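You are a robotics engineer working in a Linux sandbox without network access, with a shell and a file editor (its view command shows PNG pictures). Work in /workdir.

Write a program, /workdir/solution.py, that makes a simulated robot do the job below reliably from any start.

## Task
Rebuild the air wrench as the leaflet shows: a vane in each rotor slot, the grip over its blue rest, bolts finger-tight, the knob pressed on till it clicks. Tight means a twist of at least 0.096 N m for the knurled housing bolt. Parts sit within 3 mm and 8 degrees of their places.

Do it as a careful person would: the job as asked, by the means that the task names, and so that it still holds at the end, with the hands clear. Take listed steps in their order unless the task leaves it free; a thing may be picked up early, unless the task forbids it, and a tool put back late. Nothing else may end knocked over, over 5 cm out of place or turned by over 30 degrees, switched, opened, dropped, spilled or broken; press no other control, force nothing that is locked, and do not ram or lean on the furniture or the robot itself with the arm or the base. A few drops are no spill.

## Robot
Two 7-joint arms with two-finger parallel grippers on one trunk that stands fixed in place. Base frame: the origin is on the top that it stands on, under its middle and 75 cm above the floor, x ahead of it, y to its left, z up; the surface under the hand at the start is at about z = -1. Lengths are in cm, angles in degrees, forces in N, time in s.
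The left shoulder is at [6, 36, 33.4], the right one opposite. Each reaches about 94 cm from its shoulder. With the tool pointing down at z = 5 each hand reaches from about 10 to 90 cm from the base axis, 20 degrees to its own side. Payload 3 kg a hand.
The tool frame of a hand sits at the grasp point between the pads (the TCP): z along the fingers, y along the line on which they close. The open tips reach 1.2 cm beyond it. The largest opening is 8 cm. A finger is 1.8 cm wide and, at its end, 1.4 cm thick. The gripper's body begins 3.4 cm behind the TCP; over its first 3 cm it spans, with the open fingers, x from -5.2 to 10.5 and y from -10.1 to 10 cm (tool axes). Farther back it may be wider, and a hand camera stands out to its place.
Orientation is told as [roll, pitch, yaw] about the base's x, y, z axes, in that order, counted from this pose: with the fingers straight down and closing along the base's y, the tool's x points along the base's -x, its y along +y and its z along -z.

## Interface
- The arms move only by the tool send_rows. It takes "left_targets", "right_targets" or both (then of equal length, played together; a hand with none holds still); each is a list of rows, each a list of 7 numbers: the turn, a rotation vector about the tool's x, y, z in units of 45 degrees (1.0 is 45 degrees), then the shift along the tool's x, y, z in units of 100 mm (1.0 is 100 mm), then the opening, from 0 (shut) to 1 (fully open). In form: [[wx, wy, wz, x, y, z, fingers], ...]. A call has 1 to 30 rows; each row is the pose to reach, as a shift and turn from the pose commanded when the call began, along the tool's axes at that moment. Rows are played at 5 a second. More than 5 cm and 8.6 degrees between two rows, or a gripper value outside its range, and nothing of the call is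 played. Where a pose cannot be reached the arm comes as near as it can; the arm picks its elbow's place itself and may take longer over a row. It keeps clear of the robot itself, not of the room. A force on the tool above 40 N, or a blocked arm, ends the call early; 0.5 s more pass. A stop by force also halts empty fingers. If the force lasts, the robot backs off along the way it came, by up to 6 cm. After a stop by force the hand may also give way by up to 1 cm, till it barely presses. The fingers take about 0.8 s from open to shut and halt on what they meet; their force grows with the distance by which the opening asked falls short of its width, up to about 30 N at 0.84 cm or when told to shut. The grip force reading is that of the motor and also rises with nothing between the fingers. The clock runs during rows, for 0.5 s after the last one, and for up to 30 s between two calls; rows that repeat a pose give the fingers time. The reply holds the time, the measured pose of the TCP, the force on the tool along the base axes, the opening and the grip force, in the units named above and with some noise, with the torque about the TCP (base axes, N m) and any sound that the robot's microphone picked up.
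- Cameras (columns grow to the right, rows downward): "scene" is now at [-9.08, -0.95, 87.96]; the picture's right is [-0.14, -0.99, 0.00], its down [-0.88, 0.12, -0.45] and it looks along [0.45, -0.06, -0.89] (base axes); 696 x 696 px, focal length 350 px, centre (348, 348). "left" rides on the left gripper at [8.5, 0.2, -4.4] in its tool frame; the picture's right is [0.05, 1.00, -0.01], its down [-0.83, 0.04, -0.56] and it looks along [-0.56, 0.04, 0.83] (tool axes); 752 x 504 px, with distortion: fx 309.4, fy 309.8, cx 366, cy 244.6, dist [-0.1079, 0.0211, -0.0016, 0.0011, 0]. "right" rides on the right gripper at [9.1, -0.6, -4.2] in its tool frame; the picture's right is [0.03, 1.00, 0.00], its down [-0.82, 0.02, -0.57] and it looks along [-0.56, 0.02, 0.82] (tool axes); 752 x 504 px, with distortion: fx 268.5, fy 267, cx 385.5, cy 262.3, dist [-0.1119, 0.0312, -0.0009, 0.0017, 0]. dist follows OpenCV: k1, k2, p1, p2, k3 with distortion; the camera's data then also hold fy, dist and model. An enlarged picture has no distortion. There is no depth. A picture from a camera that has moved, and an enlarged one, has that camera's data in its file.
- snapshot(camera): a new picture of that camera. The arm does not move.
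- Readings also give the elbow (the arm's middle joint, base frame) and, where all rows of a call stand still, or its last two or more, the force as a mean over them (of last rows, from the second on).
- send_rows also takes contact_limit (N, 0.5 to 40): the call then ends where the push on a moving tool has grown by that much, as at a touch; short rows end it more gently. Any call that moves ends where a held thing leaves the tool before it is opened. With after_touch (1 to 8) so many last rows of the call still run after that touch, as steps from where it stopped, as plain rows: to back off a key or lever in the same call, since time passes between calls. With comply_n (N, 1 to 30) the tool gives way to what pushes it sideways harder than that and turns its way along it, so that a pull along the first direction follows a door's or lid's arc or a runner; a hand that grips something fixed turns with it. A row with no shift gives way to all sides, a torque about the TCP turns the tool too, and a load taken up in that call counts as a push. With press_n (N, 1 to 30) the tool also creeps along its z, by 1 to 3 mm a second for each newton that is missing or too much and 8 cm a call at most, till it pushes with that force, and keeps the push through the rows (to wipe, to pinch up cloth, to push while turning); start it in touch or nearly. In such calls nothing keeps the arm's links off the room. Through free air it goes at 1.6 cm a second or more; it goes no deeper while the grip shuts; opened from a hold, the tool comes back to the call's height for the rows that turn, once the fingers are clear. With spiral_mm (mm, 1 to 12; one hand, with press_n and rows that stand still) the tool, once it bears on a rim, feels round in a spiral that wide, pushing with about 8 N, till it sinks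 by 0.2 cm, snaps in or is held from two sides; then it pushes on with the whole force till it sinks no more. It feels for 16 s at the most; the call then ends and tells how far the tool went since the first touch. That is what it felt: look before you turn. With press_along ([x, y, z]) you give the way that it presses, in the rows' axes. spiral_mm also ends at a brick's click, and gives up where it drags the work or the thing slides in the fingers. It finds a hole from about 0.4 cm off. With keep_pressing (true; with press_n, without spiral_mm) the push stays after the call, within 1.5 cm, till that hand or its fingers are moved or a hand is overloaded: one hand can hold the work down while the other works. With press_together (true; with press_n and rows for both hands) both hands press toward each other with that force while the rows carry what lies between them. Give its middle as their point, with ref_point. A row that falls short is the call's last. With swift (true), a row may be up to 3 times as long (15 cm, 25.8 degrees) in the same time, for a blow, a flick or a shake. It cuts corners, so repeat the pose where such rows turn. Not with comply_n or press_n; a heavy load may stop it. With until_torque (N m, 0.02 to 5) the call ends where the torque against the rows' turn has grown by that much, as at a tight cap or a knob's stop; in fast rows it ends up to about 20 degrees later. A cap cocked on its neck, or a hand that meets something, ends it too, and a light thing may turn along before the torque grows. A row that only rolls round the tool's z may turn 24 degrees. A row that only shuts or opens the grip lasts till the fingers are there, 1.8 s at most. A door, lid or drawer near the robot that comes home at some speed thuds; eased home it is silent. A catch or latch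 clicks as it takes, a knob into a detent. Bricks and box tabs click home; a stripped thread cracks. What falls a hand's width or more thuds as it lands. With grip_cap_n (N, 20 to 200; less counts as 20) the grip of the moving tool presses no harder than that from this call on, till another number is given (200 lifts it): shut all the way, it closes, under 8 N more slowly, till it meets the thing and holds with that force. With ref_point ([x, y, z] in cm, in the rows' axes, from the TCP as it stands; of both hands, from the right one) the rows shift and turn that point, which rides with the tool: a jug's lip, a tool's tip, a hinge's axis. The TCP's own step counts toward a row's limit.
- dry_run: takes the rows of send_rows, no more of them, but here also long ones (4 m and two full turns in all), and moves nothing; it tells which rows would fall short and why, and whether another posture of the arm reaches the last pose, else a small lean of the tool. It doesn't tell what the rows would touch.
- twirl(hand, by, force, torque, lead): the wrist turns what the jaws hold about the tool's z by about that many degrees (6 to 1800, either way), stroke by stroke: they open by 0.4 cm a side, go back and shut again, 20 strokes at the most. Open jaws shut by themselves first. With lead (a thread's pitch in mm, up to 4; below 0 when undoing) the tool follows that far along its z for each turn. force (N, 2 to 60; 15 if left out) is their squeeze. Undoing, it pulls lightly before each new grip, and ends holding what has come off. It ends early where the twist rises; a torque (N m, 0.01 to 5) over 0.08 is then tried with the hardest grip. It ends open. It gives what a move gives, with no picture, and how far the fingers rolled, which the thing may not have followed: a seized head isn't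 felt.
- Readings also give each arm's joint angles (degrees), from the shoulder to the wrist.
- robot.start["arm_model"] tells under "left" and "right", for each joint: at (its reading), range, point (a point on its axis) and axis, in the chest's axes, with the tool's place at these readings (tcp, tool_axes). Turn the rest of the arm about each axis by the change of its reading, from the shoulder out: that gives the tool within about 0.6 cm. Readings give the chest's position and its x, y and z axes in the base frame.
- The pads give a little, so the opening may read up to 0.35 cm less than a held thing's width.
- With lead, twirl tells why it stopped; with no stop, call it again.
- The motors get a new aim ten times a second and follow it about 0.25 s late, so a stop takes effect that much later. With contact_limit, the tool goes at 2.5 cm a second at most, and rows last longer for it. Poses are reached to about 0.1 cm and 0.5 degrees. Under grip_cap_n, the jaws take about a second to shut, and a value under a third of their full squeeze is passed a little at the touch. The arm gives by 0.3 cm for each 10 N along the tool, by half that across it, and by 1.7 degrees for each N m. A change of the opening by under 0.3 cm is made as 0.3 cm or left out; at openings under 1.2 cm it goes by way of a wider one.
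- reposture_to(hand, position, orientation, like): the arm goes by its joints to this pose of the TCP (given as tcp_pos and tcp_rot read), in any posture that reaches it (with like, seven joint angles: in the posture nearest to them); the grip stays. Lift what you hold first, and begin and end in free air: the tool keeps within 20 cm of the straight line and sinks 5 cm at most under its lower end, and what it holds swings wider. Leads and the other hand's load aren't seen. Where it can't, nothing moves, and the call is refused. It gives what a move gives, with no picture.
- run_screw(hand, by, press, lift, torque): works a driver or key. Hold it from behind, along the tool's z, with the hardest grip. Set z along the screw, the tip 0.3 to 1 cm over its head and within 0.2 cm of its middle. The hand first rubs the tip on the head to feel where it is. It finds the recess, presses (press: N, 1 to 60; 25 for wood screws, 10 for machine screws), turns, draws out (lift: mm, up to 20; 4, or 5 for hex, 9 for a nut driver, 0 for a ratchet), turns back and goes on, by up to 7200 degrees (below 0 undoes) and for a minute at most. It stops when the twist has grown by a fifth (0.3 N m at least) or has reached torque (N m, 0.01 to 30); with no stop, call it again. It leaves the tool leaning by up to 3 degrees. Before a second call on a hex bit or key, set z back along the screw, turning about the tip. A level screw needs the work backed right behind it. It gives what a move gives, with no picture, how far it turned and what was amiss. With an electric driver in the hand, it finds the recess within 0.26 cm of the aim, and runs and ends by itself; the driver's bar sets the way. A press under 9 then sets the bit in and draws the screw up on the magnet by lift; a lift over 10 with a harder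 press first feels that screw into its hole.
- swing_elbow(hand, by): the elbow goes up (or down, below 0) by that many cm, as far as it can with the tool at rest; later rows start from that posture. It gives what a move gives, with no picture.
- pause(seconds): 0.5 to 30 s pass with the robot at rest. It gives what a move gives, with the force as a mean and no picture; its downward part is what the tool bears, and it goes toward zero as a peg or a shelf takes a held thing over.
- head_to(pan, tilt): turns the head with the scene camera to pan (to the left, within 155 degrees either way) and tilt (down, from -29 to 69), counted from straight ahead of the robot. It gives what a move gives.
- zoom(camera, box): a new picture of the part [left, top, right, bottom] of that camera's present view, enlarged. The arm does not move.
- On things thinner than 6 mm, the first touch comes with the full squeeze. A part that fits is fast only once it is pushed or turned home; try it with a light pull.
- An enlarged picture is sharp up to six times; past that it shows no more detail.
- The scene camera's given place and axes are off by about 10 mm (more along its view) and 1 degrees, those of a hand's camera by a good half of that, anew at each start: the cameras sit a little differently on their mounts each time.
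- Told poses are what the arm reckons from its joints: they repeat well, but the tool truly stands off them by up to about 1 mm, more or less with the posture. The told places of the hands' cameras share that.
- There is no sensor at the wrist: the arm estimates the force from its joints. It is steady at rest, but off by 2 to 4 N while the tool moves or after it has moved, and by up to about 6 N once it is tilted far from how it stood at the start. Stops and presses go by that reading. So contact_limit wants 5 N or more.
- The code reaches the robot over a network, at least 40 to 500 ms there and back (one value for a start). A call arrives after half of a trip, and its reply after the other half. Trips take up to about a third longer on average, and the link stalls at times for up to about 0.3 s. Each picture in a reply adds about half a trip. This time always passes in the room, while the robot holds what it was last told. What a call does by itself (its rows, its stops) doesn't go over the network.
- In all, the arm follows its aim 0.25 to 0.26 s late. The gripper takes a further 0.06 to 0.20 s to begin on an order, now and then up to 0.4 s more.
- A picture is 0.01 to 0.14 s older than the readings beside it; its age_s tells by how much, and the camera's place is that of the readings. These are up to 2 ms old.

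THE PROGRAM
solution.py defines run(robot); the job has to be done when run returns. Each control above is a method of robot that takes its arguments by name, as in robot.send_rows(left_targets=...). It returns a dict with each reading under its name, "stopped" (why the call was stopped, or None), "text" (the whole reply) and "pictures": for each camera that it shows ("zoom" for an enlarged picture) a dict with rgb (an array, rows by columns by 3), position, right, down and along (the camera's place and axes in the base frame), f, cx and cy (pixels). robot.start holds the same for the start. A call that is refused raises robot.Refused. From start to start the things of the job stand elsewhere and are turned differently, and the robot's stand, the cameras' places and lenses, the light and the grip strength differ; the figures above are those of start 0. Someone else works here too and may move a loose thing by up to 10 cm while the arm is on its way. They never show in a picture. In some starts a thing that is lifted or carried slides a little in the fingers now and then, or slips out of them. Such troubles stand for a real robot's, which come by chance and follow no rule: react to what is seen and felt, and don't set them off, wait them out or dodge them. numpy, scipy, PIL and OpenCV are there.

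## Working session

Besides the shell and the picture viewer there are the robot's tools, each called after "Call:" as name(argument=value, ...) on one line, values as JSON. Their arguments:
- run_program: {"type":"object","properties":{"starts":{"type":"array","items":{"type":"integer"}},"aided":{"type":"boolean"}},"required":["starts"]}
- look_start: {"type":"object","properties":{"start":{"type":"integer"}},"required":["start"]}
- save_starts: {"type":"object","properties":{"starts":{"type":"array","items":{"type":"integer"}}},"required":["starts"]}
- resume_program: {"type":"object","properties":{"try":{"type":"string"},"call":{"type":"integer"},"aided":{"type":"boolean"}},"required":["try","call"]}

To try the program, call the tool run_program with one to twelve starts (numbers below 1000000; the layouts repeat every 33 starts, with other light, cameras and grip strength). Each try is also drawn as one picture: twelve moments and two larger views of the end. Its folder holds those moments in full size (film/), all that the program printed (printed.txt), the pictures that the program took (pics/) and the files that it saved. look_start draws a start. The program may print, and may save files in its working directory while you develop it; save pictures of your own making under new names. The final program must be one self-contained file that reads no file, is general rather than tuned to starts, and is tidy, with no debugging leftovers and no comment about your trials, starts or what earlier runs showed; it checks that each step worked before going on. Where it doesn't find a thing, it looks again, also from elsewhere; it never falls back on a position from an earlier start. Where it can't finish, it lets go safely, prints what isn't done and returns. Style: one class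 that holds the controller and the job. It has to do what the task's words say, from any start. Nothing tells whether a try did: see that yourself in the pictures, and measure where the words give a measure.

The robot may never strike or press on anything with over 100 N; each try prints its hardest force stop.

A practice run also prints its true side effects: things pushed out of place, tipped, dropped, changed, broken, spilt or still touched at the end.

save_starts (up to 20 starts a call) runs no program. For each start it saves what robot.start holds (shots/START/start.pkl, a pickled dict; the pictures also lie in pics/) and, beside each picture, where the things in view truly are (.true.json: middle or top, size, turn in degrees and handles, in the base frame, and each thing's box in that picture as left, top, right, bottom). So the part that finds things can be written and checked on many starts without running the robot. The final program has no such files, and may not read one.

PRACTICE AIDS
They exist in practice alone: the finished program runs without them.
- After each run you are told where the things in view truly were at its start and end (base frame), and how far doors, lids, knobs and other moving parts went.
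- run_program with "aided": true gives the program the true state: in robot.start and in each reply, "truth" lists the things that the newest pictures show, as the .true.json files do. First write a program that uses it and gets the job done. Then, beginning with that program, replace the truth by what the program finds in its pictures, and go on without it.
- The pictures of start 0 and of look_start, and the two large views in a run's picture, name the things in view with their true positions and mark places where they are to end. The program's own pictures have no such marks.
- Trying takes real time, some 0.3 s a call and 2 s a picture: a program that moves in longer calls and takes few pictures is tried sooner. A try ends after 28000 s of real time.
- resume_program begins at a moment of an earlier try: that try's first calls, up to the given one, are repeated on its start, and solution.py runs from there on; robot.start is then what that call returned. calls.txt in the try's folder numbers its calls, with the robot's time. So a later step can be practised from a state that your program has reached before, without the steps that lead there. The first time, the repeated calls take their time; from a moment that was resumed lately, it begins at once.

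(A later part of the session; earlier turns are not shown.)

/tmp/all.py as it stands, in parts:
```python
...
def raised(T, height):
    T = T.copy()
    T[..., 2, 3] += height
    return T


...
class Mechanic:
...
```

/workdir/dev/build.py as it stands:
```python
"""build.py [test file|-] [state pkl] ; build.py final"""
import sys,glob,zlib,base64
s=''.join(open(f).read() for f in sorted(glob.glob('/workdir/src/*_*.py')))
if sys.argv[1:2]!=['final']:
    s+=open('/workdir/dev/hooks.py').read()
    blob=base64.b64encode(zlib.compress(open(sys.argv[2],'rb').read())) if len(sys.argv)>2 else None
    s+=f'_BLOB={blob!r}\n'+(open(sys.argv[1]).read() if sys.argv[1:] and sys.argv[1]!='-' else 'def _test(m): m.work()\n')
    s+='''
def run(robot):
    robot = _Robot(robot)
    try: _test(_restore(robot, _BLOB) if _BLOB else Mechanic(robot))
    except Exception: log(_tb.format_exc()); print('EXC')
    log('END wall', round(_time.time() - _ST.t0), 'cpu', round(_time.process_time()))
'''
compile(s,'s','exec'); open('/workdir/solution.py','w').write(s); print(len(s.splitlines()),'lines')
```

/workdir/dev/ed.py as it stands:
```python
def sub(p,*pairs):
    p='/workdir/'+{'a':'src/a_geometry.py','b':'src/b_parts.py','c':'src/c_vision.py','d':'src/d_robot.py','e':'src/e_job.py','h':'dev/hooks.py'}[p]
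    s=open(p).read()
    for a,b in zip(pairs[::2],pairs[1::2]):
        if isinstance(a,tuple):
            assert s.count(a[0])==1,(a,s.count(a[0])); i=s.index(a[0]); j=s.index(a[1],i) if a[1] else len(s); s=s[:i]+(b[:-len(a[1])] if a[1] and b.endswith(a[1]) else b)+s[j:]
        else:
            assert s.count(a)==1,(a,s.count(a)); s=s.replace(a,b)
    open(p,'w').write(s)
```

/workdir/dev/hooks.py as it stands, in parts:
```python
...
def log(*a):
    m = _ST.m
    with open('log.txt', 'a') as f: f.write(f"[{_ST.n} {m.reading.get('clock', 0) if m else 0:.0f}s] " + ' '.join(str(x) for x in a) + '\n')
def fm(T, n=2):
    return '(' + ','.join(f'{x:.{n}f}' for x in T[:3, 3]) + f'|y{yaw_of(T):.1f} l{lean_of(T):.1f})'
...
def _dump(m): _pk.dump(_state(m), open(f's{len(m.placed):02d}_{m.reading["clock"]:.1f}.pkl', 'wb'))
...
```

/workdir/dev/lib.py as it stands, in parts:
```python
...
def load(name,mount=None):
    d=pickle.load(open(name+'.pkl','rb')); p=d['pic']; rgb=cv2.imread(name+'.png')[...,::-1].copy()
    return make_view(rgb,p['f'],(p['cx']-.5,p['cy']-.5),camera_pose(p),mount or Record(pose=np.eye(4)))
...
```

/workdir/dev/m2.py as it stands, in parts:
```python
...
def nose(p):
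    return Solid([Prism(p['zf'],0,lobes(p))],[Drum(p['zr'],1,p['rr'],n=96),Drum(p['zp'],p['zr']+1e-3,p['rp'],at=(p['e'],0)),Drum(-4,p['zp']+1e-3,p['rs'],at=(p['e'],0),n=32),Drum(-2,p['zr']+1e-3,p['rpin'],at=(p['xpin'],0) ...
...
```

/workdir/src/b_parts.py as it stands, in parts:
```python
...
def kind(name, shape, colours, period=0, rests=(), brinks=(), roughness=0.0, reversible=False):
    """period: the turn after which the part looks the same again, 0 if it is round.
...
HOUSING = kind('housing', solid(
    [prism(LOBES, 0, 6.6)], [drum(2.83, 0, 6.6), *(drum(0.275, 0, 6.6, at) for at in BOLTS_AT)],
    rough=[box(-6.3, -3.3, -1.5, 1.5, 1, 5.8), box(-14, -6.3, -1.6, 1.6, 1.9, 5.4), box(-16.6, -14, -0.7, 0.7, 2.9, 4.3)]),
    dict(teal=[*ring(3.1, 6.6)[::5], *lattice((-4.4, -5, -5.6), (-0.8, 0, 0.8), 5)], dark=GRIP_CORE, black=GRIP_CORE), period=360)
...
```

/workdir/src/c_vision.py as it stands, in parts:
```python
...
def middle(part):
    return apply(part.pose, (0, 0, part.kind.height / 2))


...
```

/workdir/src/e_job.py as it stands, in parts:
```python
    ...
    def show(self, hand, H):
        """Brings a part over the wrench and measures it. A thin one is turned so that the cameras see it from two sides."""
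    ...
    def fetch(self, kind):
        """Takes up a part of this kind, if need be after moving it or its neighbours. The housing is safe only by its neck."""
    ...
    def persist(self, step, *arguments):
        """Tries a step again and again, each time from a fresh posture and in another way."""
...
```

```bash
cd /workdir; sed -n '439,454p;570,748p' src/e_job.py; cat dev/t67.py; cat dev/x13.py
```

```text
    def roomy_spots(self, part):
        """Places on the bench with room for a hand all round, the best first."""
        taken = self.relief([part], [make_part(HOUSING, self.nose.pose)])[0] > self.bench + 0.2
        room = cv2.distanceTransform((~taken).astype(np.uint8), cv2.DIST_L2, 5) * MAP_CELL
        spots = lattice(np.arange(24, 59, 2.0), np.arange(-46, 47, 2.0), self.bench)
        reach = np.array([norm((spots - hand.shoulder)[:, :2], axis=1) for hand in self.hands])
        costs = abs(reach - np.clip(reach, 38, 58)) / 3 + norm(spots - middle(part), axis=1) / 15
        costs += np.maximum(13 - room[map_cells(spots)], 0) + 99 * (room[map_cells(spots)] < (11 if part.kind is HOUSING else 6))
        costs += 99 * (norm(spots - middle(part), axis=1) < 8 * (not has_fallen(part)))
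        best = []
        for _ in range(3):
            best.append(spots[costs.min(0).argmin()])
            costs[costs.min(1).argmin()] += 4
            costs += 50 * (norm(spots - best[-1], axis=1) < 12)
        return best

    def make_room(self):
        """Moves away the parts that would be hard to get at once the wrench has grown."""
        stack, wrench = make_part(CYLINDER, raised(self.nose.pose, 2.2)), make_part(HOUSING, raised(self.nose.pose, 1))
        left = sorted(self.spare, key=lambda p: norm(middle(p) - middle(stack)))
        gone = []
        for number, kind in list(enumerate(ORDER))[len(self.placed):]:
            for part in [p for p in left if p.kind is kind and all(p is not g for g in gone)][:1]:
                gone.append(part)
                if number > len(self.placed) and kind not in THIN and norm(middle(part) - middle(stack)) < 30:
                    relief = self.relief(gone, [wrench if kind in (COVER, KNOB) else stack])
                    if self.ease(part, relief) > 6:
                        self.set_aside(part)

    def fetch(self, kind):
        """Takes up a part of this kind, if need be after moving it or its neighbours. The housing is safe only by its neck."""
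        self.look_for([kind], all_over=True)
        for part in self.spare:
            if part.kind is kind is HOUSING and self.ease(part, self.relief([part])) > 6:
                self.set_aside(part)
        path = self.way_in(kind)
        for _ in range(4):
            parts = sorted((p for p in self.spare if p.kind is kind), key=lambda p: norm(middle(p) - path[0][:3, 3]))
            for part in parts[:1] if self.on_the_wrench(parts[0]) else parts:
                if has_fallen(part) and len(self.tried_ways) > 3:
                    self.tried_ways = []
                    self.drag_out(part)
                way = self.pick_up(part, path)
                if way:
                    return way
            near = sorted((p for p in self.spare if p.buried < self.bench), key=lambda p: norm(middle(p) - middle(parts[0])))
            near = [p for p in near if norm(middle(p) - middle(parts[0])) < 20]
            helpful = [p for p in near if self.can_be_taken(parts[0], [p])] or near * self.can_be_taken(parts[0], near)
            if not any(self.set_aside(p) for p in helpful):
                self.drag_out(parts[0])
                if not any(self.set_aside(p) for p in near):
                    break
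        self.refuted.append(parts[0])
        self.lose(parts[0], 'cannot be taken')

    # ------------------------------------------------------------ the job

    def drive_home(self, hand, part):
        """Presses a part at its seat as far as it needs it. Tells whether it sits."""
        kind = part.kind
        press_fit = kind in (PIN, KNOB) or not self.placed
        for force in (26, 32, 36) if press_fit else (0, 14, 24, 32):
            if force:
                self.press(hand, part, self.way_in(kind)[-1], force)
            if self.measure_seated(hand, part, self.way_in(kind)[-1]) and (self.clicked or kind is not KNOB):
                self.spare = [p for p in self.spare if p is not part]
                self.placed.append(part)
                return True
        return False

    def second_look(self, part):
        """Looks again, from another side, at a part that was last known at its seat. Tells whether it sits."""
        seat = self.way_in(part.kind)[-1]
        hand = min(self.hands, key=lambda hand: norm(hand.shoulder - seat[:3, 3]))
        self.watch(self.other(hand))
        yaws = wrist_state(hand, seat)[2] + self.parking + np.array([0, -40, 40, -80])
        self.go_to_first(hand, [self.viewpoint(hand, apply(seat, (0, 0, part.kind.height)), yaw, 56, 17) for yaw in yaws])
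        self.measure_seated(hand, part, seat)
        if part.kind in self.missing():
            self.spare.append(part)
        return lean_of(part.pose) < 12 and self.drive_home(hand, part)

    def install(self, kind):
        part, self.at_seat = self.at_seat, None
        if part and self.second_look(part):
            return
        if kind is HOUSING:
            self.square_up()
        if kind in (FRONT, ROTOR, CYLINDER) and not any(map(self.on_the_wrench, self.spare)):
            self.right_pin()
        self.balked = False
        way = self.fetch(kind)
        hand, part, self.clicked = way.hand, way.hand.load.part, False
        self.insert(way)
        if not self.drive_home(hand, part):
            raise LookupError(f'the {kind.name} does not sit right')
        self.at_seat = None

    def reach_round(self, hand, H):
        if not self.travel(hand, raised(H, 3), gap=2.4) or not self.move(hand, H, pace=0.5, contact_limit=TOUCH):
            raise LookupError('the fingers did not get to the bolt')
        self.steady(hand, H, H[:3, 3])

    def run_down(self, hand, H):
        """Twirls a bolt until it turns hard. Tells whether nothing else got in the way."""
        for _ in range(7):
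            self.reach_round(hand, H)
            self.reading = self.robot.twirl(hand=hand.name, by=600, force=15, lead=BOLT_LEAD)
            hand.aim, hand.gap = self.measured(hand), 2.4
            if self.reading['stopped']:
                return 'too hard' in self.reading['stopped']
        return True

    def snug(self, hand, H):
        """Turns a bolt on with the hardest grip. Tells whether it has twice borne the twist."""
        self.reach_round(hand, H)
        stops = 0
        for torque in np.linspace(*BOLT_TWISTS, 8):
            self.move(hand, H @ pose(yaw=25))
            self.move(hand, hand.aim, gap=0)
            self.send(hand, [H @ pose(yaw=a) for a in range(23, -26, -2)], until_torque=float(torque))
            stops += 'torque' in (self.reading['stopped'] or '')
            self.move(hand, hand.aim, gap=2.4)
            if stops == 2:
                return True
        return False

    def tighten(self, bolt):
        """Runs a bolt down, with the fingers above the cover's hub, and then makes it tight with a deep grip."""
        head, cover_top = apply(bolt.pose, (0, 0, 8.9)), self.nose.pose[2, 3] + 7.2
        x, y, _ = head - self.nose.pose[:3, 3]
        pinches = [(hand, pose(*head[:2], cover_top + 1.45, np.degrees(np.arctan2(y, x)) + a)) for hand in self.hands for a in (0, 180)]
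        hand, deep = min(pinches, key=lambda pinch: 4 * strain(*pinch) + (pinch[0].post is not None)
                         + 2 * sum(way.hand is pinch[0] and alike(way.pick, pinch[1]) for way in self.tried_ways))
        self.tried_ways.append(Record(hand=hand, pick=deep))
        self.watch(self.other(hand))
        tight = self.run_down(hand, raised(deep, 1)) and self.snug(hand, deep)
        self.move(hand, raised(hand.aim, 3), raised(deep, 6), pace=1.5)
        if not self.measure_seated(hand, bolt, pose(*head[:2], cover_top - 8)) or not tight:
            raise LookupError('a bolt is not tight')
        self.tight.append(bolt)

    def withdraw(self):
        """Empties the hands, lifts them clear and parks them in an easy posture."""
        for hand in self.hands:
            hand.aim = self.measured(hand)
            if hand.load:
                self.park(self.other(hand))
                self.put_back(hand)
            elif hand.post is None:
                self.move(hand, raised(hand.aim, 5), pace=1)
        for hand in sorted(self.hands, key=lambda hand: hand.post is None):
            self.park(hand, unwind=True)

    def persist(self, step, *arguments):
        """Tries a step again and again, each time from a fresh posture and in another way."""
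        self.tried_ways, troubles = [], []
        for self.parking in PARKING:
            try:
                if troubles:
                    self.withdraw()
                if troubles and self.holders:
                    self.take_stock(self.overview())
                return step(*arguments)
            except (LookupError, ValueError, cv2.error, self.robot.Refused) as trouble:
                troubles.append(trouble)
        raise RuntimeError(troubles[-1])

    def work(self):
        if self.nose is None:
            self.persist(self.get_to_know_the_bench)
        for kind in ORDER[len(self.placed):]:
            if not self.placed or kind is HOUSING:
                self.persist(self.make_room)
            for bolt in self.placed[-3:] if kind is KNOB else []:
                self.persist(self.tighten, bolt)
            self.persist(self.install, kind)
        for hand in self.hands:
            self.park(hand)

    def give_up(self, trouble):
        steps = [f'fit the {kind.name}' for kind in ORDER[len(self.placed):]] + ['tighten a bolt'] * (3 - len(self.tight))
        print(f'Stopped: {trouble}. Not done: {", ".join(steps) or "park the arms"}.')
        try:
            self.persist(self.withdraw)
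        except RuntimeError as second_trouble:
            print(f'The arms are not parked: {second_trouble}.')


def run(robot):
    mechanic = Mechanic(robot)
    try:
        mechanic.work()
    except RuntimeError as trouble:
        mechanic.give_up(trouble)
from lib import *
print([round(apply(T,COVER.shape.skin)[:,2].min(),2) for T in COVER.rests])
seen=set()
for d in sorted(glob.glob('/workdir/runs/0[345]*'))[::-1]:
    s=int(d.split('start')[-1])%33; F=sorted(glob.glob(d+'/s13_*.pkl'))
    if not F or s in seen or int(d.split('/')[-1][:3])<32: continue
    seen.add(s)
    m=mech(F[min(1,len(F)-1)] if s!=31 else F[0]); P=[p for p in m.spare if p.kind is HOUSING]
    if not P: continue
    part=P[0]; path=m.way_in(HOUSING); e=m.ease(part,m.relief([part])); o=m.options(part,path[-1],m.relief([part]))
    t=f'{s} ({part.pose[0,3]:.0f},{part.pose[1,3]:.0f},y{yaw_of(part.pose):.0f}) ease {e:.1f} '+(f'{o[0].hand.name} c{o[0].cost:.1f} w{o[0].grip.width}' if o else '-')
    if e>6:
        relief=m.relief([part],[make_part(HOUSING,m.nose.pose)]); rest=HOUSING.rests[0]; centre=apply(rest,HOUSING.shape.skin.mean(0))*(1,1,0); done=False
        for spot in m.roomy_spots(part):
            goals=sorted([pose(*spot,a)@pose(*-centre)@rest for a in range(0,360,45)],key=lambda T:m.ease(make_part(HOUSING,T),relief))
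            for g in goals[:4]:
                o=m.options(part,g,m.relief([part]))
                if o:
                    q=m.options(make_part(HOUSING,g),path[-1],m.relief([part]))
                    t+=f' -> {o[0].hand.name} c{o[0].cost:.1f} w{o[0].grip.width} ({g[0,3]:.0f},{g[1,3]:.0f},y{yaw_of(g):.0f}) -> '+(f'{q[0].hand.name} c{q[0].cost:.1f} w{q[0].grip.width}' if q else '-'); done=True; break
            if done: break
    print(t,flush=True)
def _test(m):
    global PARKING
    PARKING = PARKING[:3]
    old = m.scan_spot; count = []
    def scan_spot(*a):
        count.append(1)
        if len(count) <= 3: old(*a)
    m.scan_spot = scan_spot
    m.persist(m.get_to_know_the_bench)
    log('MISSING', [k.name for k in m.missing()], 'leaflet', m.leaflet[:2].round(1).tolist())
    _dump(m)
```

```bash
cd /workdir/dev; cat hooks.py | head -120; cat x15.py; cat an rc
```

```text
# ================= development hooks
import pickle as _pk, time as _time, traceback as _tb, base64 as _b64, zlib as _zl
_CAP = 10000; _LOG = []; _ST = Record(n=0, m=None, t0=_time.time(), truth={}, depth=0)
def log(*a):
    m = _ST.m
    with open('log.txt', 'a') as f: f.write(f"[{_ST.n} {m.reading.get('clock', 0) if m else 0:.0f}s] " + ' '.join(str(x) for x in a) + '\n')
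def fm(T, n=2):
    return '(' + ','.join(f'{x:.{n}f}' for x in T[:3, 3]) + f'|y{yaw_of(T):.1f} l{lean_of(T):.1f})'
def fd(T):
    return '(' + ','.join(f'{x:.2f}' for x in T[:3, 3]) + '|' + ','.join(f'{x:.1f}' for x in turn_of(T)) + ')'
class _Robot:
    def __init__(s, r): s.r = r; s.start = r.start; s.Refused = r.Refused
    def __getattr__(s, name):
        def call(**k):
            if _time.time() - _ST.t0 > _CAP: raise TimeoutError('dev cap')
            try: out = getattr(s.r, name)(**k)
            except s.r.Refused as e: log('REFUSED', name, e); raise
            _ST.n += 1
            opts = {a: b for a, b in k.items() if 'targets' not in a}
            h = k.get('hand') or ('left' if 'left_targets' in k else 'right')
            if name == 'dry_run':
                if 'every row is in' not in out['text']: log('  dry', h, out['text'][:200].replace('\n', ' '))
            elif name != 'zoom':
                extra = {a: b for a, b in out.items() if not a.startswith(('left_', 'right_', 'chest', 'head', 'text', 'pictures', 'clock', 'truth', 'stopped')) and 'joints allow' not in a and 'times' not in a and 'stops so' not in a}
                if out['stopped'] or extra or name not in ('send_rows', 'pause', 'head_to') or set(opts) - {'contact_limit', 'pan', 'tilt', 'seconds'}:
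                    log('  ', name, h, opts, out.get(h + '_tcp_pos'), 'F', out.get(h + '_ft_force'), 'gap', out.get(h + '_finger_gap'), str(out['stopped'])[:110], str(extra)[:400] if extra else '')
            for t in out.get('truth') or []: _ST.truth[t['name'], tuple(t['centre'])] = t
            return out
        return call
def _draw(view, parts, hiders=()):
    im = (255 * (view.rgb[..., ::-1] / 255.) ** .75).astype('u1').copy()
    for k, part in enumerate(parts):
        P, _ = seen_edges(part.kind.shape, part.pose, eye_of(view)[:3, 3], [h for h in hiders if h is not part]); P = P[P[:, 2] > part.buried]
        for p in project(view, P):
            if abs(p).max() < 1e4: cv2.circle(im, tuple(int(c) for c in np.round(p * 16)), 14, (0, 255, 0) if k == len(parts) - 1 else (255, 0, 255), -1, cv2.LINE_AA, 4)
    return im
def _save(name, views, parts, hiders=()):
    cv2.imwrite(f'o{_ST.n:04d}_{name.replace(" ", "")}.jpg', np.hstack([cv2.copyMakeBorder(_draw(v, parts, hiders), 0, max(len(w.rgb) for w in views) - len(v.rgb), 0, 0, 0) for v in views]), [cv2.IMWRITE_JPEG_QUALITY, 88])
def _pp(p): return dict(kind=p.kind.name, pose=p.pose, buried=p.buried, rest={k: v for k, v in vars(p).items() if k not in ('kind', 'pose', 'buried')})
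def _vv(v): return dict(png=cv2.imencode('.png', v.rgb)[1], f=v.f, centre=v.centre, told=v.told.pose, mount=v.mount.pose)
def _wrap(owner, name, before=None, after=None):
    g = globals()
    old = getattr(owner, name, None) if owner else g.get(name)
    if old is None: return
    def new(*a, **k):
        b = before(*a, **k) if before else None
        r = old(*a, **k)
        if after: after(r, b, *a, **k)
        return r
    setattr(owner, name, new) if owner else g.__setitem__(name, new)
def _stray_after(r, b, views, masks, kind, bench, lik):
    log('find_stray', kind.name, ' '.join(f'{fm(p.pose, 1)}{p.score:.2f}' for p in r), f'{_time.process_time() - b:.0f}s'); _save('stray', views, r)
    _pk.dump(([_vv(v) for v in views], [np.packbits(m) for m in masks], [kind.name], bench, _state(_ST.m, False)), open(f'g{_ST.n:04d}.pkl', 'wb'))
_wrap(None, 'find_stray', before=lambda *a: _time.process_time(), after=_stray_after)
def _parts_after(r, b, views, masks, wanted, bench, fallen=None):
    fallen = fallen and _pp(fallen)
    log('find_parts', len(wanted), fallen and fallen['kind'], ' '.join(f'{p.kind.name[:3]}{fm(p.pose, 1)}{p.score:.2f}' for p in r)); _save('find', views, r)
    _pk.dump(([_vv(v) for v in views], [np.packbits(m) for m in masks], [k.name for k in wanted], bench, fallen), open(f'f{_ST.n:04d}.pkl', 'wb'))
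_wrap(None, 'find_parts', after=_parts_after)
_wrap(Mechanic, 'calibrate', after=lambda r, b, s, h: log('calibrated', h.name, fd(h.mount.pose), 'nose', fm(s.nose.pose, 3), round(s.nose.support, 2)))
_wrap(Mechanic, '__init__', after=lambda r, b, s, robot: setattr(_ST, 'm', s))
def _dump(m): _pk.dump(_state(m), open(f's{len(m.placed):02d}_{m.reading["clock"]:.1f}.pkl', 'wb'))
_wrap(Mechanic, 'install', before=lambda s, k: (log('=====', k.name, len(s.placed), 'wall', round(_time.time() - _ST.t0)), _dump(s)))
_wrap(Mechanic, 'plan', after=lambda w, b, s, p, g, **k: log('fine' if k else 'plan', p.kind.name, fm(p.pose), *((w.hand.name, f'cost {w.cost:.1f} w{w.grip.width} pick', fm(w.pick, 1), 'put', fm(w.put, 1), f'lift {w.lift:.2f}') if w else ['NONE'])))
_wrap(Mechanic, 'photo', after=lambda v, b, s, h, p: setattr(_ST, 'views', [*getattr(_ST, 'views', []), v][-2:]))
_wrap(Mechanic, 'look_closely', before=lambda s, h, p: p.pose, after=lambda r, b, s, h, p: (log('close', r, fm(p.pose), 'chg', fd(inv(b) @ p.pose), f'sup {p.support:.2f}'), _save('close' + p.kind.name, _ST.views, [p]), _pk.dump(([_vv(v) for v in _ST.views], _pp(p), b), open(f'c{_ST.n:04d}.pkl', 'wb'))))
def _work_after(r, b, s, h, p):
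    _ST.work = r; _ST.shift = [round(norm((inv(t) @ v.told.pose)[:3, 3]), 2) for v, t in zip(r[0], _ST.tolds[-2:])]
    _pk.dump(dict(views=[dict(_vv(v), raw=t) for v, t in zip(r[0], _ST.tolds[-2:])], hiders=[_pp(x) for x in r[1]], H=r[2]), open(f'w{_ST.n:04d}.pkl', 'wb'))
_ST.tolds = []
_wrap(Mechanic, 'photo', after=lambda v, *a: _ST.tolds.append(v.told.pose))
_wrap(Mechanic, 'look_at_work', after=_work_after)
_wrap(Mechanic, 'measure_load', before=lambda s, h, **k: h.load.pose, after=lambda r, b, s, h, **k: (log('show' if k else 'load', 'ok' if r else 'SLID', fd(inv(b) @ h.load.pose), f'sup {h.load.part.support:.2f}'), _save('load' + h.load.part.kind.name, _ST.work[0], [*s.landmarks(), h.load.part], _ST.work[1])))
_wrap(Mechanic, 'measure_seated', after=lambda r, b, s, h, p, seat: (log('SEATED' if r else 'NOT SEATED', p.kind.name, fd(inv(seat) @ p.pose), 'in nose', fm(inv(s.nose.pose) @ p.pose), f'sup {p.support:.2f}'), _save('seat' + p.kind.name, _ST.work[0], [*s.landmarks(), p], _ST.work[1])))
_wrap(Mechanic, 'let_go', before=lambda s, h, *a: log('let go at', fm(inv(s.nose.pose) @ s.measured(h) @ h.load.pose), 'F', s.reading[h.name + '_ft_force']))
_ST.trace = []
_wrap(Mechanic, 'send', after=lambda r, b, s, h, poses, **k: _ST.trace.append((h.aim, s.measured(h), s.reading[h.name + '_ft_force'])))
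def _push_after(r, b, s, h, goal, force, *a, **k):
    off = h.load.pose if h.load else pose(z=-1.2)
    log(f'  push {force}N left {r:.2f}:', ' '.join('%.2f/%.0f' % ((inv(s.nose.pose) @ m @ off)[2, 3], (m[2, 3] - a[2, 3]) / GIVE) for k, (a, m, f) in enumerate(_ST.trace) if k in (0, len(_ST.trace) - 1) or m[2, 3] - a[2, 3] > 2.5 * GIVE), 'xy', (inv(s.nose.pose) @ s.measured(h) @ off)[:2, 3].round(2), 'F', np.round(max((f for a, m, f in _ST.trace), key=norm, default=0)))
_wrap(Mechanic, 'push', before=lambda *a, **k: _ST.trace.clear(), after=_push_after)
def _noisy(name):
    old = getattr(Mechanic, name)
    def new(*a):
        try: return old(*a)
        except Exception as e: log('TROUBLE', repr(e), *([] if type(e) is LookupError else [_tb.format_exc()])); raise
    setattr(Mechanic, name, new)
for _n in ('install', 'make_room', 'tighten', 'get_to_know_the_bench', 'withdraw'): _noisy(_n)
_wrap(Mechanic, 'tighten', before=lambda s, b: (log('===== tighten wall', round(_time.time() - _ST.t0)), _dump(s)))
_wrap(Mechanic, 'make_room', before=lambda s: (log('===== make room'), _dump(s)))
_wrap(Mechanic, 'set_aside', before=lambda s, p: log('ASIDE', p.kind.name))
_wrap(None, 'fit', after=lambda r, b, views, parts, *a: setattr(_ST, 'fitted', parts))
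_wrap(Mechanic, 'still_there', after=lambda r, b, s, h, p: (log('still', r, fd(inv(p.pose) @ _ST.fitted[0].pose), f'sup {_ST.fitted[0].support:.2f}'), _save('still' + p.kind.name, _ST.views[-1:], _ST.fitted)))
_wrap(Mechanic, 'square_up', after=lambda r, b, s: log('squared', *[p.kind.name[:3] + fm(inv(s.nose.pose) @ p.pose) for p in s.placed if p.kind in KEYED]))
_wrap(Mechanic, 'scan_spot', before=lambda s, spot, kinds: log('NOTE scan', np.round(spot), [k.name for k in s.missing() if k in kinds]))
_wrap(Mechanic, 'second_look', before=lambda s, p: log('NOTE second look'))
_wrap(Mechanic, 'drags', after=lambda r, b, s, p: log('NOTE drags', len(r), apply(inv(s.nose.pose) @ p.pose, [(0, 0, 0), (0, 0, p.kind.height)]).round(1).tolist(), *[(h.name, g, fm(inv(s.nose.pose) @ S), (v @ s.nose.pose[:3, :3]).round(1).tolist()) for h, g, S, v in r[:1]]))
#MORE
def _state(m, full=True):
    if getattr(_ST, 'first', None) is None and m.first_view: _ST.first = dict(_vv(m.first_view), png=cv2.imencode('.jpg', m.first_view.rgb, [cv2.IMWRITE_JPEG_QUALITY, 80])[1])
    return dict(first=getattr(_ST, 'first', None) if full else None, lost=[_pp(p) for p in m.lost], bench=m.bench, leaflet=m.leaflet, wood=m.wood.astype('f2'), nose=_pp(m.nose), spare=[_pp(p) for p in m.spare], placed=[_pp(p) for p in m.placed], n=_ST.n, furniture=[_pp(p) for p in m.holders],
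                cams=[{k: ({a: (b.shape if a == 'rgb' else b) for a, b in v.items()} if k == 'lens' else v) for k, v in vars(h).items()} for h in m.hands])
def _restore(robot, blob):
    d = _pk.loads(_zl.decompress(_b64.b64decode(blob))); m = Mechanic.__new__(Mechanic); m.robot = robot; _ST.m = m
    K = {k.name: k for k in (*ORDER, NOSE, RACK, BLOCK)}
    mk = lambda p: Record(kind=K[p['kind']], pose=p['pose'], buried=p['buried'], **p['rest'])
    m.bench, m.leaflet, m.wood, m.nose = d['bench'], d['leaflet'], d['wood'].astype(float), mk(d['nose'])
    m.spare, m.placed = [mk(p) for p in d['spare']], [mk(p) for p in d['placed']]
    m.clicked = False; m.parking = 20; m.at_seat = None; v = d.get('first'); m.first_view = v and make_view(cv2.imdecode(v['png'], 1), v['f'], v['centre'], v['told'], Record(pose=v['mount'])); m.lost, m.tight, m.tried_ways, m.tried_posts = [], [], [], []; m.refuted = []; m.tried_starts = []; m.tried_drags = []; m.lost = [mk(p) for p in d.get('lost', [])]
    m.holders = [mk(p) for p in d.get('furniture', [])]
    if not m.holders:
        m.holders = [make_part(k, m.nose.pose @ pose(x, y, -NOSE_HEIGHT)) for k, x, y in ((RACK, -7, -11.95), (BLOCK, 22, -11))]
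        x, y, _ = apply(inv(m.nose.pose), m.wood).T; m.wood = m.wood[(y > -7) | (y < -16)]
    cams = [Record(**c) for c in d['cams']]
    for c in cams: c.lens['rgb'] = np.zeros(c.lens['rgb'], 'u1')
    m.hands = cams[:2]; m.lookout = m.hands[0]; m.balked = False; _ST.n = d['n']; m.reading = {}; m.reading = robot.pause(seconds=0.5)
    return m
def _test(m):
    global PARKING
    m.persist(m.get_to_know_the_bench)
    PARKING = PARKING[:6]
    seed = int(abs(m.robot.start['left_tcp_pos'][0]) * 100) + _SALT
    rng = np.random.default_rng(seed)
    Mechanic.way_in = lambda s, kind: [raised(s.nose.pose, 6), raised(s.nose.pose, 4.5)]
    def drop(kind):
        m.look_for([kind], all_over=True)
        part = next(p for p in m.spare if p.kind is kind)
        for k in range(30):
            spot = m.nose.pose[:3, 3] + (*polar(rng.uniform(7, 18), rng.uniform(0, 360)), 6 + 2 * (kind is HOUSING))
            tilt = rng.choice([-1, 1]) * (rng.uniform(85, 108) if kind in (REAR, COVER, KNOB) else rng.uniform(40, 60))
            goal = pose(*spot, rng.uniform(0, 360), roll=tilt)
            if spot[0] > 48 or not m.options(part, goal, m.relief([part])): continue
            way = m.pick_up(part, [goal])
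            if way:
                hand = way.hand
                m.travel(hand, goal @ way.spin @ inv(hand.load.pose))
                log('NOTE INJECTED DROP', kind.name, fm(hand.aim @ hand.load.pose, 1))
                m.move(hand, hand.aim, gap=hand.load.grip.opening + 1)
                m.move(hand, hand.aim @ pose(z=5))
                hand.load = None
                try: m.lose(part, 'dropped')
                except LookupError: return
    def recover(kind):
        log('===== rec', kind.name, 'wall', round(_time.time() - _ST.t0)); _dump(m)
        way = m.fetch(kind); hand = way.hand; part = hand.load.part
        m.show(hand, raised(m.nose.pose, 9.2) @ way.spin @ inv(hand.load.pose))
        log('NOTE RECOVERED', kind.name, fm(part.pose), round(part.support, 2))
        rest = kind.rests[kind in THIN]
        H = pose(z=m.bench) @ pose(*-apply(rest, kind.shape.skin.mean(0)) * (1, 1, 0)) @ rest @ inv(hand.load.pose)
        P = np.array([pose(*spot[:2], yaw=a) @ H for spot in m.roomy_spots(part) for a in range(0, 360, 30)])
        costs, lifts = m.awkwardness(P, m.relief([part]), 9, hand.load.grip.opening)
        costs = costs[int(hand is m.hands[1])]
        m.park(m.other(hand))
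        m.set_down(hand, *[raised(P[k], lifts[k] * 1.3) for k in np.argsort(costs)[:6]])
    others = [REAR, COVER, KNOB, CYLINDER]
    for kind in [HOUSING] + [others[k] for k in rng.permutation(3)][:_N]:
        try:
            log('===== drop', kind.name); m.persist(drop, kind); m.withdraw()
            def rec(kind):
                try: recover(kind)
                except Exception as e: log('TROUBLE', repr(e), *([] if type(e) is LookupError else [_tb.format_exc()])); raise
            m.persist(rec, kind)
        except RuntimeError as e:
            log('NOTE GAVE UP', kind.name, e); m.persist(m.withdraw)
_SALT = 0; _N = 3; _CAP = 3600
#!/usr/bin/env python3
"""an RUNPREFIX [width] [max lines]: anomalies only"""
import sys,glob,re
W=int(sys.argv[2]) if len(sys.argv)>2 else 130; N=int(sys.argv[3]) if len(sys.argv)>3 else 14
for d in sorted(glob.glob(f'/workdir/runs/{sys.argv[1]}*'),key=lambda d:int(d.split('start')[-1])):
    step=''; L=open(d+'/log.txt').read().splitlines(); out={}
    for i,l in enumerate(L):
        if '=====' in l: w=l.split('=====')[1].split('wall')[0].split(); step=w[0][:4]+(w[-1] if w[-1].isdigit() else ''); continue
        if re.search('  dry |too hard|torque grew|show SLID|reposture|^ +raise|^LookupError|NOT SEATED housing|END',l): continue
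        m=re.search(r'push (\d+)N left (\S+):',l)
        if re.search('TROUBLE|SLID|NOT SEATED|stopped in|ASIDE|REFUSED|NONE|Error|thud|out of reach|Stopped|NOTE',l) or m and int(m[1])<12 and float(m[2])>0.25 and step[:4] not in ('hous','make'):
            l=re.sub(r'\s+',' ',l)
            for a,b in (('send_rows ',''),(r'stopped in row \d+ \(\w+ hand\): ',''),(r'the force on the tool passed its limit at (\d+).*',r'FORCE \1'),('the force on the tool changed.*','TOUCH'),(r'LookupError',''),(r"None \{'\w+ hand out of reach.*?\(row \d+:",'REACH'),(r' \{[^{}]*\} \[',' ['),(r' in nose \(.*?\)',''),(r'F \[.*?\] gap \S+','')): l=re.sub(a,b,l)
            out.setdefault(step+re.sub(r'[-\d.,]+','',l)[:28],[]).append(f'{step:6} '+l[:W])
    print('##',d.split('/')[-1],step,L[-1])
    for v in list(out.values())[:N]: print(v[0],f'x{len(v)}' if len(v)>1 else '')
#!/usr/bin/env python3
"""rc RUN: digest of the drop-recovery test"""
import sys,glob,re
for d in sorted(glob.glob(f'/workdir/runs/{sys.argv[1]}*')):
    s='\n## '+d.split('/')[-1]; last=None; on=False
    for l in open(d+'/log.txt').read().splitlines():
        n=re.match(r'\[(\d+)',l); n=n[1] if n else ''
        t=None
        if '===== drop' in l: s+='\n'+l.split('drop ')[1][:5]+':'; on=False
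        if '===== rec' in l: on=True; t=f'[{n}]'
        if not on: continue
        m=re.search(r'plan (\S+).*?\((\S+?),(\S+?),(\S+?)\|y\S+ l(\S+)\) (NONE|\w+ cost (\S+) w(\S+) pick .*? l(\S+)\) put .* l(\S+)\) lift (\S+))',l)
        if m: t=f'{m[1][:3]}({float(m[2]):.0f},{float(m[3]):.0f} l{float(m[5]):.0f})'+('-' if m[6]=='NONE' else f'w{m[8]} t{float(m[9]):.0f}/{float(m[10]):.0f}')
        if 'NOTE scan' in l: t='scan'
        if 'NOTE drags' in l: t='drag'+l.split('drags ')[1].split()[0]
        if 'TROUBLE' in l: t='T:'+' '.join(l.split("'")[1].split()[-3:]) if "'" in l else l[:60]
        if 'show ' in l: t=l.split('] ')[1]
        if 'RECOVERED' in l: t=f'OK[{n}]'
        if 'GAVE UP' in l: t='GAVE UP'
        if 'passed its limit' in l: t='FORCE'
        if t and t!=last: s+=' '+t; last=t
    print(s)
```

```bash
cd /workdir/dev; cat > e32.py <<'E'
from ed import sub
sub('e', "/ 3 + norm(spots - middle(part), axis=1) / 15", "/ 3 + norm(spots - middle(part), axis=1) / (6 if part.kind is HOUSING else 15)")
E
python3 e32.py; cat > x16.py <<'E'
def _test(m):
    global PARKING
    m.persist(m.get_to_know_the_bench)
    PARKING = PARKING[:3]
    Mechanic.way_in = lambda s, kind: [raised(s.nose.pose, 6), raised(s.nose.pose, 4.5)]
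    def take(kind):
        try:
            log('===== rec', kind.name); _dump(m)
            way = m.fetch(kind); hand = way.hand; part = hand.load.part
            m.show(hand, raised(m.nose.pose, 9.2) @ way.spin @ inv(hand.load.pose))
            log('NOTE RECOVERED', kind.name, fm(part.pose), round(part.support, 2))
        except Exception as e: log('TROUBLE', repr(e), *([] if type(e) is LookupError else [_tb.format_exc()])); raise
    m.persist(take, HOUSING)
_CAP = 1300
E
python3 build.py x16.py
```

```text
2334 lines
```

Call:
run_program(starts=[3,10,17,31])

```text
start 3: the program ran to its end; ended at 303 s after 169 calls; force stops 0; side effects: wrench housing is still touched; picture: runs/058_start3/film.png
truly, at the start (base frame, cm): motor bearing middle [29.0, 23.2, -0.4], turned -46.0 degrees; brass front plate middle [28.6, 36.6, -0.4], turned 57.0 degrees; slotted rotor middle [27.6, -1.1, 3.3], turned -30.0 degrees; dark motor cylinder middle [41.3, 24.5, 1.4], turned 147.0 degrees; silver rear plate middle [46.2, -14.3, 0.0], turned 74.0 degrees; motor bearing middle [10.2, 15.5, -0.4], turned -30.0 degrees; teal wrench housing middle [31.7, -24.3, 2.0], turned 93.0 degrees; black back cover middle [44.7, 8.9, 0.5], turned 72.0 degrees; knurled housing bolt middle [22.2, -17.4, 4.1], turned -93.0 degrees; knurled housing bolt middle [22.0, -21.4, 4.1], turned -93.0 degrees; knurled housing bolt middle [21.8, -25.4, 4.1], turned -93.0 degrees; red power knob middle [42.1, 53.9, 0.0], turned -165.0 degrees; leaflet middle [61.9, 16.2, 12.1], turned -88.0 degrees
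truly, at the end (base frame, cm): motor bearing middle [29.0, 23.2, -0.4], turned -46.0 degrees; dowel pin middle [22.2, -13.3, 2.5], turned -93.0 degrees; brass front plate middle [28.6, 36.6, -0.4], turned 57.0 degrees; slotted rotor middle [27.6, -1.1, 3.3], turned -30.0 degrees; dark motor cylinder middle [41.3, 24.5, 1.4], turned 147.0 degrees; rotor vane middle [22.7, 18.5, 2.0], turned -3.0 degrees; rotor vane middle [22.6, 15.0, 2.0], turned -3.0 degrees; rotor vane middle [22.4, 11.5, 2.0], turned -3.0 degrees; rotor vane middle [22.2, 8.0, 2.0], turned -3.0 degrees; rotor vane middle [22.1, 4.5, 2.0], turned -3.0 degrees; silver rear plate middle [46.2, -14.3, 0.0], turned 74.0 degrees; motor bearing middle [10.2, 15.5, -0.4], turned -30.0 degrees; teal wrench housing middle [34.3, 11.8, 18.0], turned -93.0 degrees; black back cover middle [44.7, 8.9, 0.5], turned 72.0 degrees; knurled housing bolt middle [22.2, -17.4, 4.1], turned -93.0 degrees; knurled housing bolt middle [22.0, -21.4, 4.1], turned -93.0 degrees

start 10: the program ran to its end; ended at 238 s after 189 calls; force stops 0; side effects: wrench housing is still touched; picture: runs/058_start10/film.png
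truly, at the start (base frame, cm): motor bearing middle [12.1, -12.4, -0.1], turned -53.0 degrees; brass front plate middle [42.7, 35.3, -0.1], turned 54.0 degrees; slotted rotor middle [30.2, -17.4, 3.6], turned 94.0 degrees; dark motor cylinder middle [29.1, 16.0, 1.7], turned -147.0 degrees; silver rear plate middle [32.1, 9.4, 0.3], turned 174.0 degrees; motor bearing middle [12.5, 17.4, -0.1], turned -121.0 degrees; teal wrench housing middle [34.7, -42.0, 2.3], turned -82.0 degrees; black back cover middle [55.6, -38.6, 0.8], turned 124.0 degrees; knurled housing bolt middle [25.8, -38.3, 4.4], turned -89.0 degrees; knurled housing bolt middle [25.8, -42.3, 4.4], turned -89.0 degrees; knurled housing bolt middle [25.9, -46.3, 4.4], turned -89.0 degrees; red power knob middle [24.6, 31.0, 0.3], turned 101.0 degrees; leaflet middle [65.9, -13.5, 11.9], turned -87.0 degrees
truly, at the end (base frame, cm): motor bearing middle [12.1, -12.4, -0.1], turned -53.0 degrees; dowel pin middle [25.6, -34.3, 2.8], turned -89.0 degrees; brass front plate middle [42.7, 35.3, -0.1], turned 54.0 degrees; slotted rotor middle [30.2, -17.4, 3.6], turned 94.0 degrees; dark motor cylinder middle [29.1, 16.0, 1.7], turned -147.0 degrees; rotor vane middle [24.2, 1.0, 2.3], turned 1.0 degrees; rotor vane middle [24.3, -2.5, 2.3], turned 1.0 degrees; rotor vane middle [24.3, -6.0, 2.3], turned 1.0 degrees; rotor vane middle [24.3, -9.5, 2.3], turned 1.0 degrees; rotor vane middle [24.4, -13.0, 2.3], turned 1.0 degrees; rotor vane middle [24.4, -16.5, 2.3], turned 1.0 degrees; silver rear plate middle [32.1, 9.4, 0.3], turned 174.0 degrees; motor bearing middle [12.5, 17.4, -0.1], turned -121.0 degrees; teal wrench housing middle [36.4, -8.5, 18.0], turned -90.0 degrees; black back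 cover middle [55.6, -38.6, 0.8], turned 124.0 degrees; knurled housing bolt middle [25.8, -38.3, 4.4], turned -89.0 degrees

start 17: the program ran to its end; ended at 338 s after 203 calls; force stops 0; side effects: wrench housing is still touched; picture: runs/058_start17/film.png
truly, at the start (base frame, cm): motor bearing middle [43.0, 6.0, -0.5], turned -92.0 degrees; brass front plate middle [29.3, 46.4, -0.5], turned 32.0 degrees; slotted rotor middle [52.9, -21.0, 3.1], turned -33.0 degrees; dark motor cylinder middle [42.4, 32.5, 1.3], turned 98.0 degrees; silver rear plate middle [15.2, 4.8, -0.1], turned -40.0 degrees; motor bearing middle [27.7, 10.6, -0.5], turned 70.0 degrees; teal wrench housing middle [29.9, -39.0, 1.9], turned 83.0 degrees; black back cover middle [49.7, -32.6, 0.4], turned 108.0 degrees; knurled housing bolt middle [23.2, -22.6, 4.0], turned -94.0 degrees; knurled housing bolt middle [23.0, -26.6, 4.0], turned -94.0 degrees; knurled housing bolt middle [22.7, -30.6, 4.0], turned -94.0 degrees; red power knob middle [16.6, 33.9, -0.1], turned -84.0 degrees; leaflet middle [59.1, 9.3, 12.2], turned -85.0 degrees
truly, at the end (base frame, cm): motor bearing middle [43.0, 6.0, -0.5], turned -92.0 degrees; dowel pin middle [23.3, -18.5, 2.4], turned -94.0 degrees; brass front plate middle [29.3, 46.4, -0.5], turned 32.0 degrees; slotted rotor middle [52.9, -21.0, 3.1], turned -33.0 degrees; dark motor cylinder middle [42.4, 32.5, 1.3], turned 98.0 degrees; rotor vane middle [24.5, 13.2, 1.8], turned -4.0 degrees; rotor vane middle [24.3, 9.8, 1.8], turned -4.0 degrees; rotor vane middle [24.0, 6.3, 1.8], turned -4.0 degrees; rotor vane middle [23.8, 2.8, 1.8], turned -4.0 degrees; rotor vane middle [23.6, -0.7, 1.8], turned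 -4.0 degrees; silver rear plate middle [15.2, 4.8, -0.1], turned -40.0 degrees; motor bearing middle [27.7, 10.6, -0.5], turned 70.0 degrees; teal wrench housing middle [36.1, 6.4, 17.5], turned -94.0 degrees; black back cover middle [49.7, -32.6, 0.4], turned 108.0 degrees; knurled housing bolt middle [23.2, -22.6, 4.0], turned -94.0 degrees; knurled housing bolt middle [23.0, -26.6, 4.0], turned -94.0 degrees

start 31: the program ran to its end; ended at 430 s after 274 calls; force stops 0; side effects: wrench housing is still touched; picture: runs/058_start31/film.png
truly, at the start (base frame, cm): motor bearing middle [12.5, 17.7, -0.6], turned -111.0 degrees; brass front plate middle [26.5, 27.5, -0.6], turned 35.0 degrees; slotted rotor middle [30.3, 8.1, 3.9], turned 134.0 degrees; dark motor cylinder middle [41.0, 25.1, 1.2], turned -121.0 degrees; silver rear plate middle [48.3, -29.5, -0.2], turned 159.0 degrees; motor bearing middle [32.3, 48.5, -0.6], turned 25.0 degrees; teal wrench housing middle [32.6, -21.8, 2.3], turned -96.0 degrees; black back cover middle [31.2, 36.5, 0.3], turned -150.0 degrees; knurled housing bolt middle [21.9, -20.4, 3.9], turned -94.0 degrees; knurled housing bolt middle [21.7, -24.3, 3.9], turned -94.0 degrees; knurled housing bolt middle [21.4, -28.4, 3.9], turned -94.0 degrees; red power knob middle [44.3, -4.1, -0.2], turned 29.0 degrees; leaflet middle [60.8, 0.2, 11.9], turned -97.0 degrees
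truly, at the end (base frame, cm): motor bearing middle [12.5, 17.7, -0.6], turned -111.0 degrees; dowel pin middle [22.1, -16.5, 2.3], turned -94.0 degrees; brass front plate middle [26.5, 27.5, -0.6], turned 35.0 degrees; slotted rotor middle [30.3, 8.1, 3.9], turned 134.0 degrees; dark motor cylinder middle [41.0, 25.1, 1.2], turned -121.0 degrees; rotor vane middle [23.0, 11.7, 1.8], turned -4.0 degrees; rotor vane middle [22.8, 8.3, 1.8], turned -4.0 degrees; rotor vane middle [22.5, 4.8, 1.8], turned -4.0 degrees; rotor vane middle [22.3, 1.4, 1.8], turned -4.0 degrees; silver rear plate middle [48.3, -29.5, -0.2], turned 159.0 degrees; motor bearing middle [32.3, 48.5, -0.6], turned 25.0 degrees; teal wrench housing middle [35.0, 8.3, 17.6], turned -94.0 degrees; black back cover middle [31.2, 36.5, 0.3], turned -150.0 degrees; knurled housing bolt middle [21.9, -20.4, 3.9], turned -94.0 degrees; knurled housing bolt middle [21.7, -24.3, 3.9], turned -94.0 degrees; knurled housing bolt middle [21.4, -28.4, 3.9], turned -94.0 degrees
```

```bash
cd /workdir/dev; ./rc 058; ./an 058 150 8; grep -h "END" ../runs/058*/log.txt
```

```text
## 058_start10 [102] hou(36,-49 l10)- hou(36,-49 l10)w0.72 t14/10 show ok (-0.00,0.00,0.01|0.2,0.1,-0.4) sup 0.44 OK[189]

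## 058_start17 [144] hou(31,-32 l10)w0.72 t31/30 hou(34,-46 l5)w3 t5/0 show ok (-0.03,-0.06,-0.03|0.1,0.4,-0.1) sup 0.46 OK[203]

## 058_start3 [102] hou(31,-18 l9)w0.72 t9/5 hou(41,-33 l5)w3 t5/0 show ok (-0.19,0.01,-0.04|0.4,1.1,-1.0) sup 0.45 OK[169]

## 058_start31 [143] hou(32,-28 l1)w0.72 t30/30 T:in the fingers [195] hou(32,-28 l1)w0.72 t30/30 T:in the fingers [250] hou(36,-31 l10)w3 t10/0 show ok (0.06,-0.04,0.09|-0.0,-0.3,0.0) sup 0.51 OK[274]
## 058_start3 rec [169 302s] END wall 299 cpu 61
rec    [102 201s] ASIDE housing 
rec    [140 260s] push 4N left 0.55: -3.05/-0 -5.80/5 -5.80/0 xy [37.89 9.25] F [ 1. 0. -6.] 
rec    [169 302s] NOTE RECOVERED housing (33.99,5.83,14.64|y-93.7 l1.4) 0.45 
## 058_start10 rec [189 238s] END wall 289 cpu 70
rec    [102 184s] ASIDE housing 
rec    [116 193s] fine housing (35.58,-48.79,0.09|y-82.5 l9.7) NONE x5
rec    [116 193s] plan housing (35.58,-48.79,0.09|y-82.5 l9.7) NONE x12
rec    [189 238s] NOTE RECOVERED housing (36.40,-14.64,14.77|y-90.0 l0.3) 0.44 
## 058_start17 rec [203 338s] END wall 358 cpu 81
rec    [144 260s] ASIDE housing 
rec    [175 302s] push 4N left 0.48: -3.00/1 -5.90/5 -5.90/0 xy [46.14 2.07] F [ 1. -2. -4.] 
rec    [203 338s] NOTE RECOVERED housing (35.63,0.31,14.29|y-94.4 l0.3) 0.46 
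## 058_start31 rec [274 430s] END wall 454 cpu 118
rec    [143 252s] ASIDE housing x2
rec    [160 274s] right [32.4, -24.94, 9.72]  the held thing left the tool; the commanded pose is now the measured one  x2
rec    [163 279s] TROUBLE ('the housing is not in the fingers') x2
rec    [274 430s] NOTE RECOVERED housing (34.49,2.08,14.34|y-93.9 l0.3) 0.51 
[189 238s] END wall 289 cpu 70
[203 338s] END wall 358 cpu 81
[169 302s] END wall 299 cpu 61
[274 430s] END wall 454 cpu 118
```

```bash
cd /workdir/dev; python3 build.py -; cp -r ../src ../src_059
```

```text
2321 lines
```

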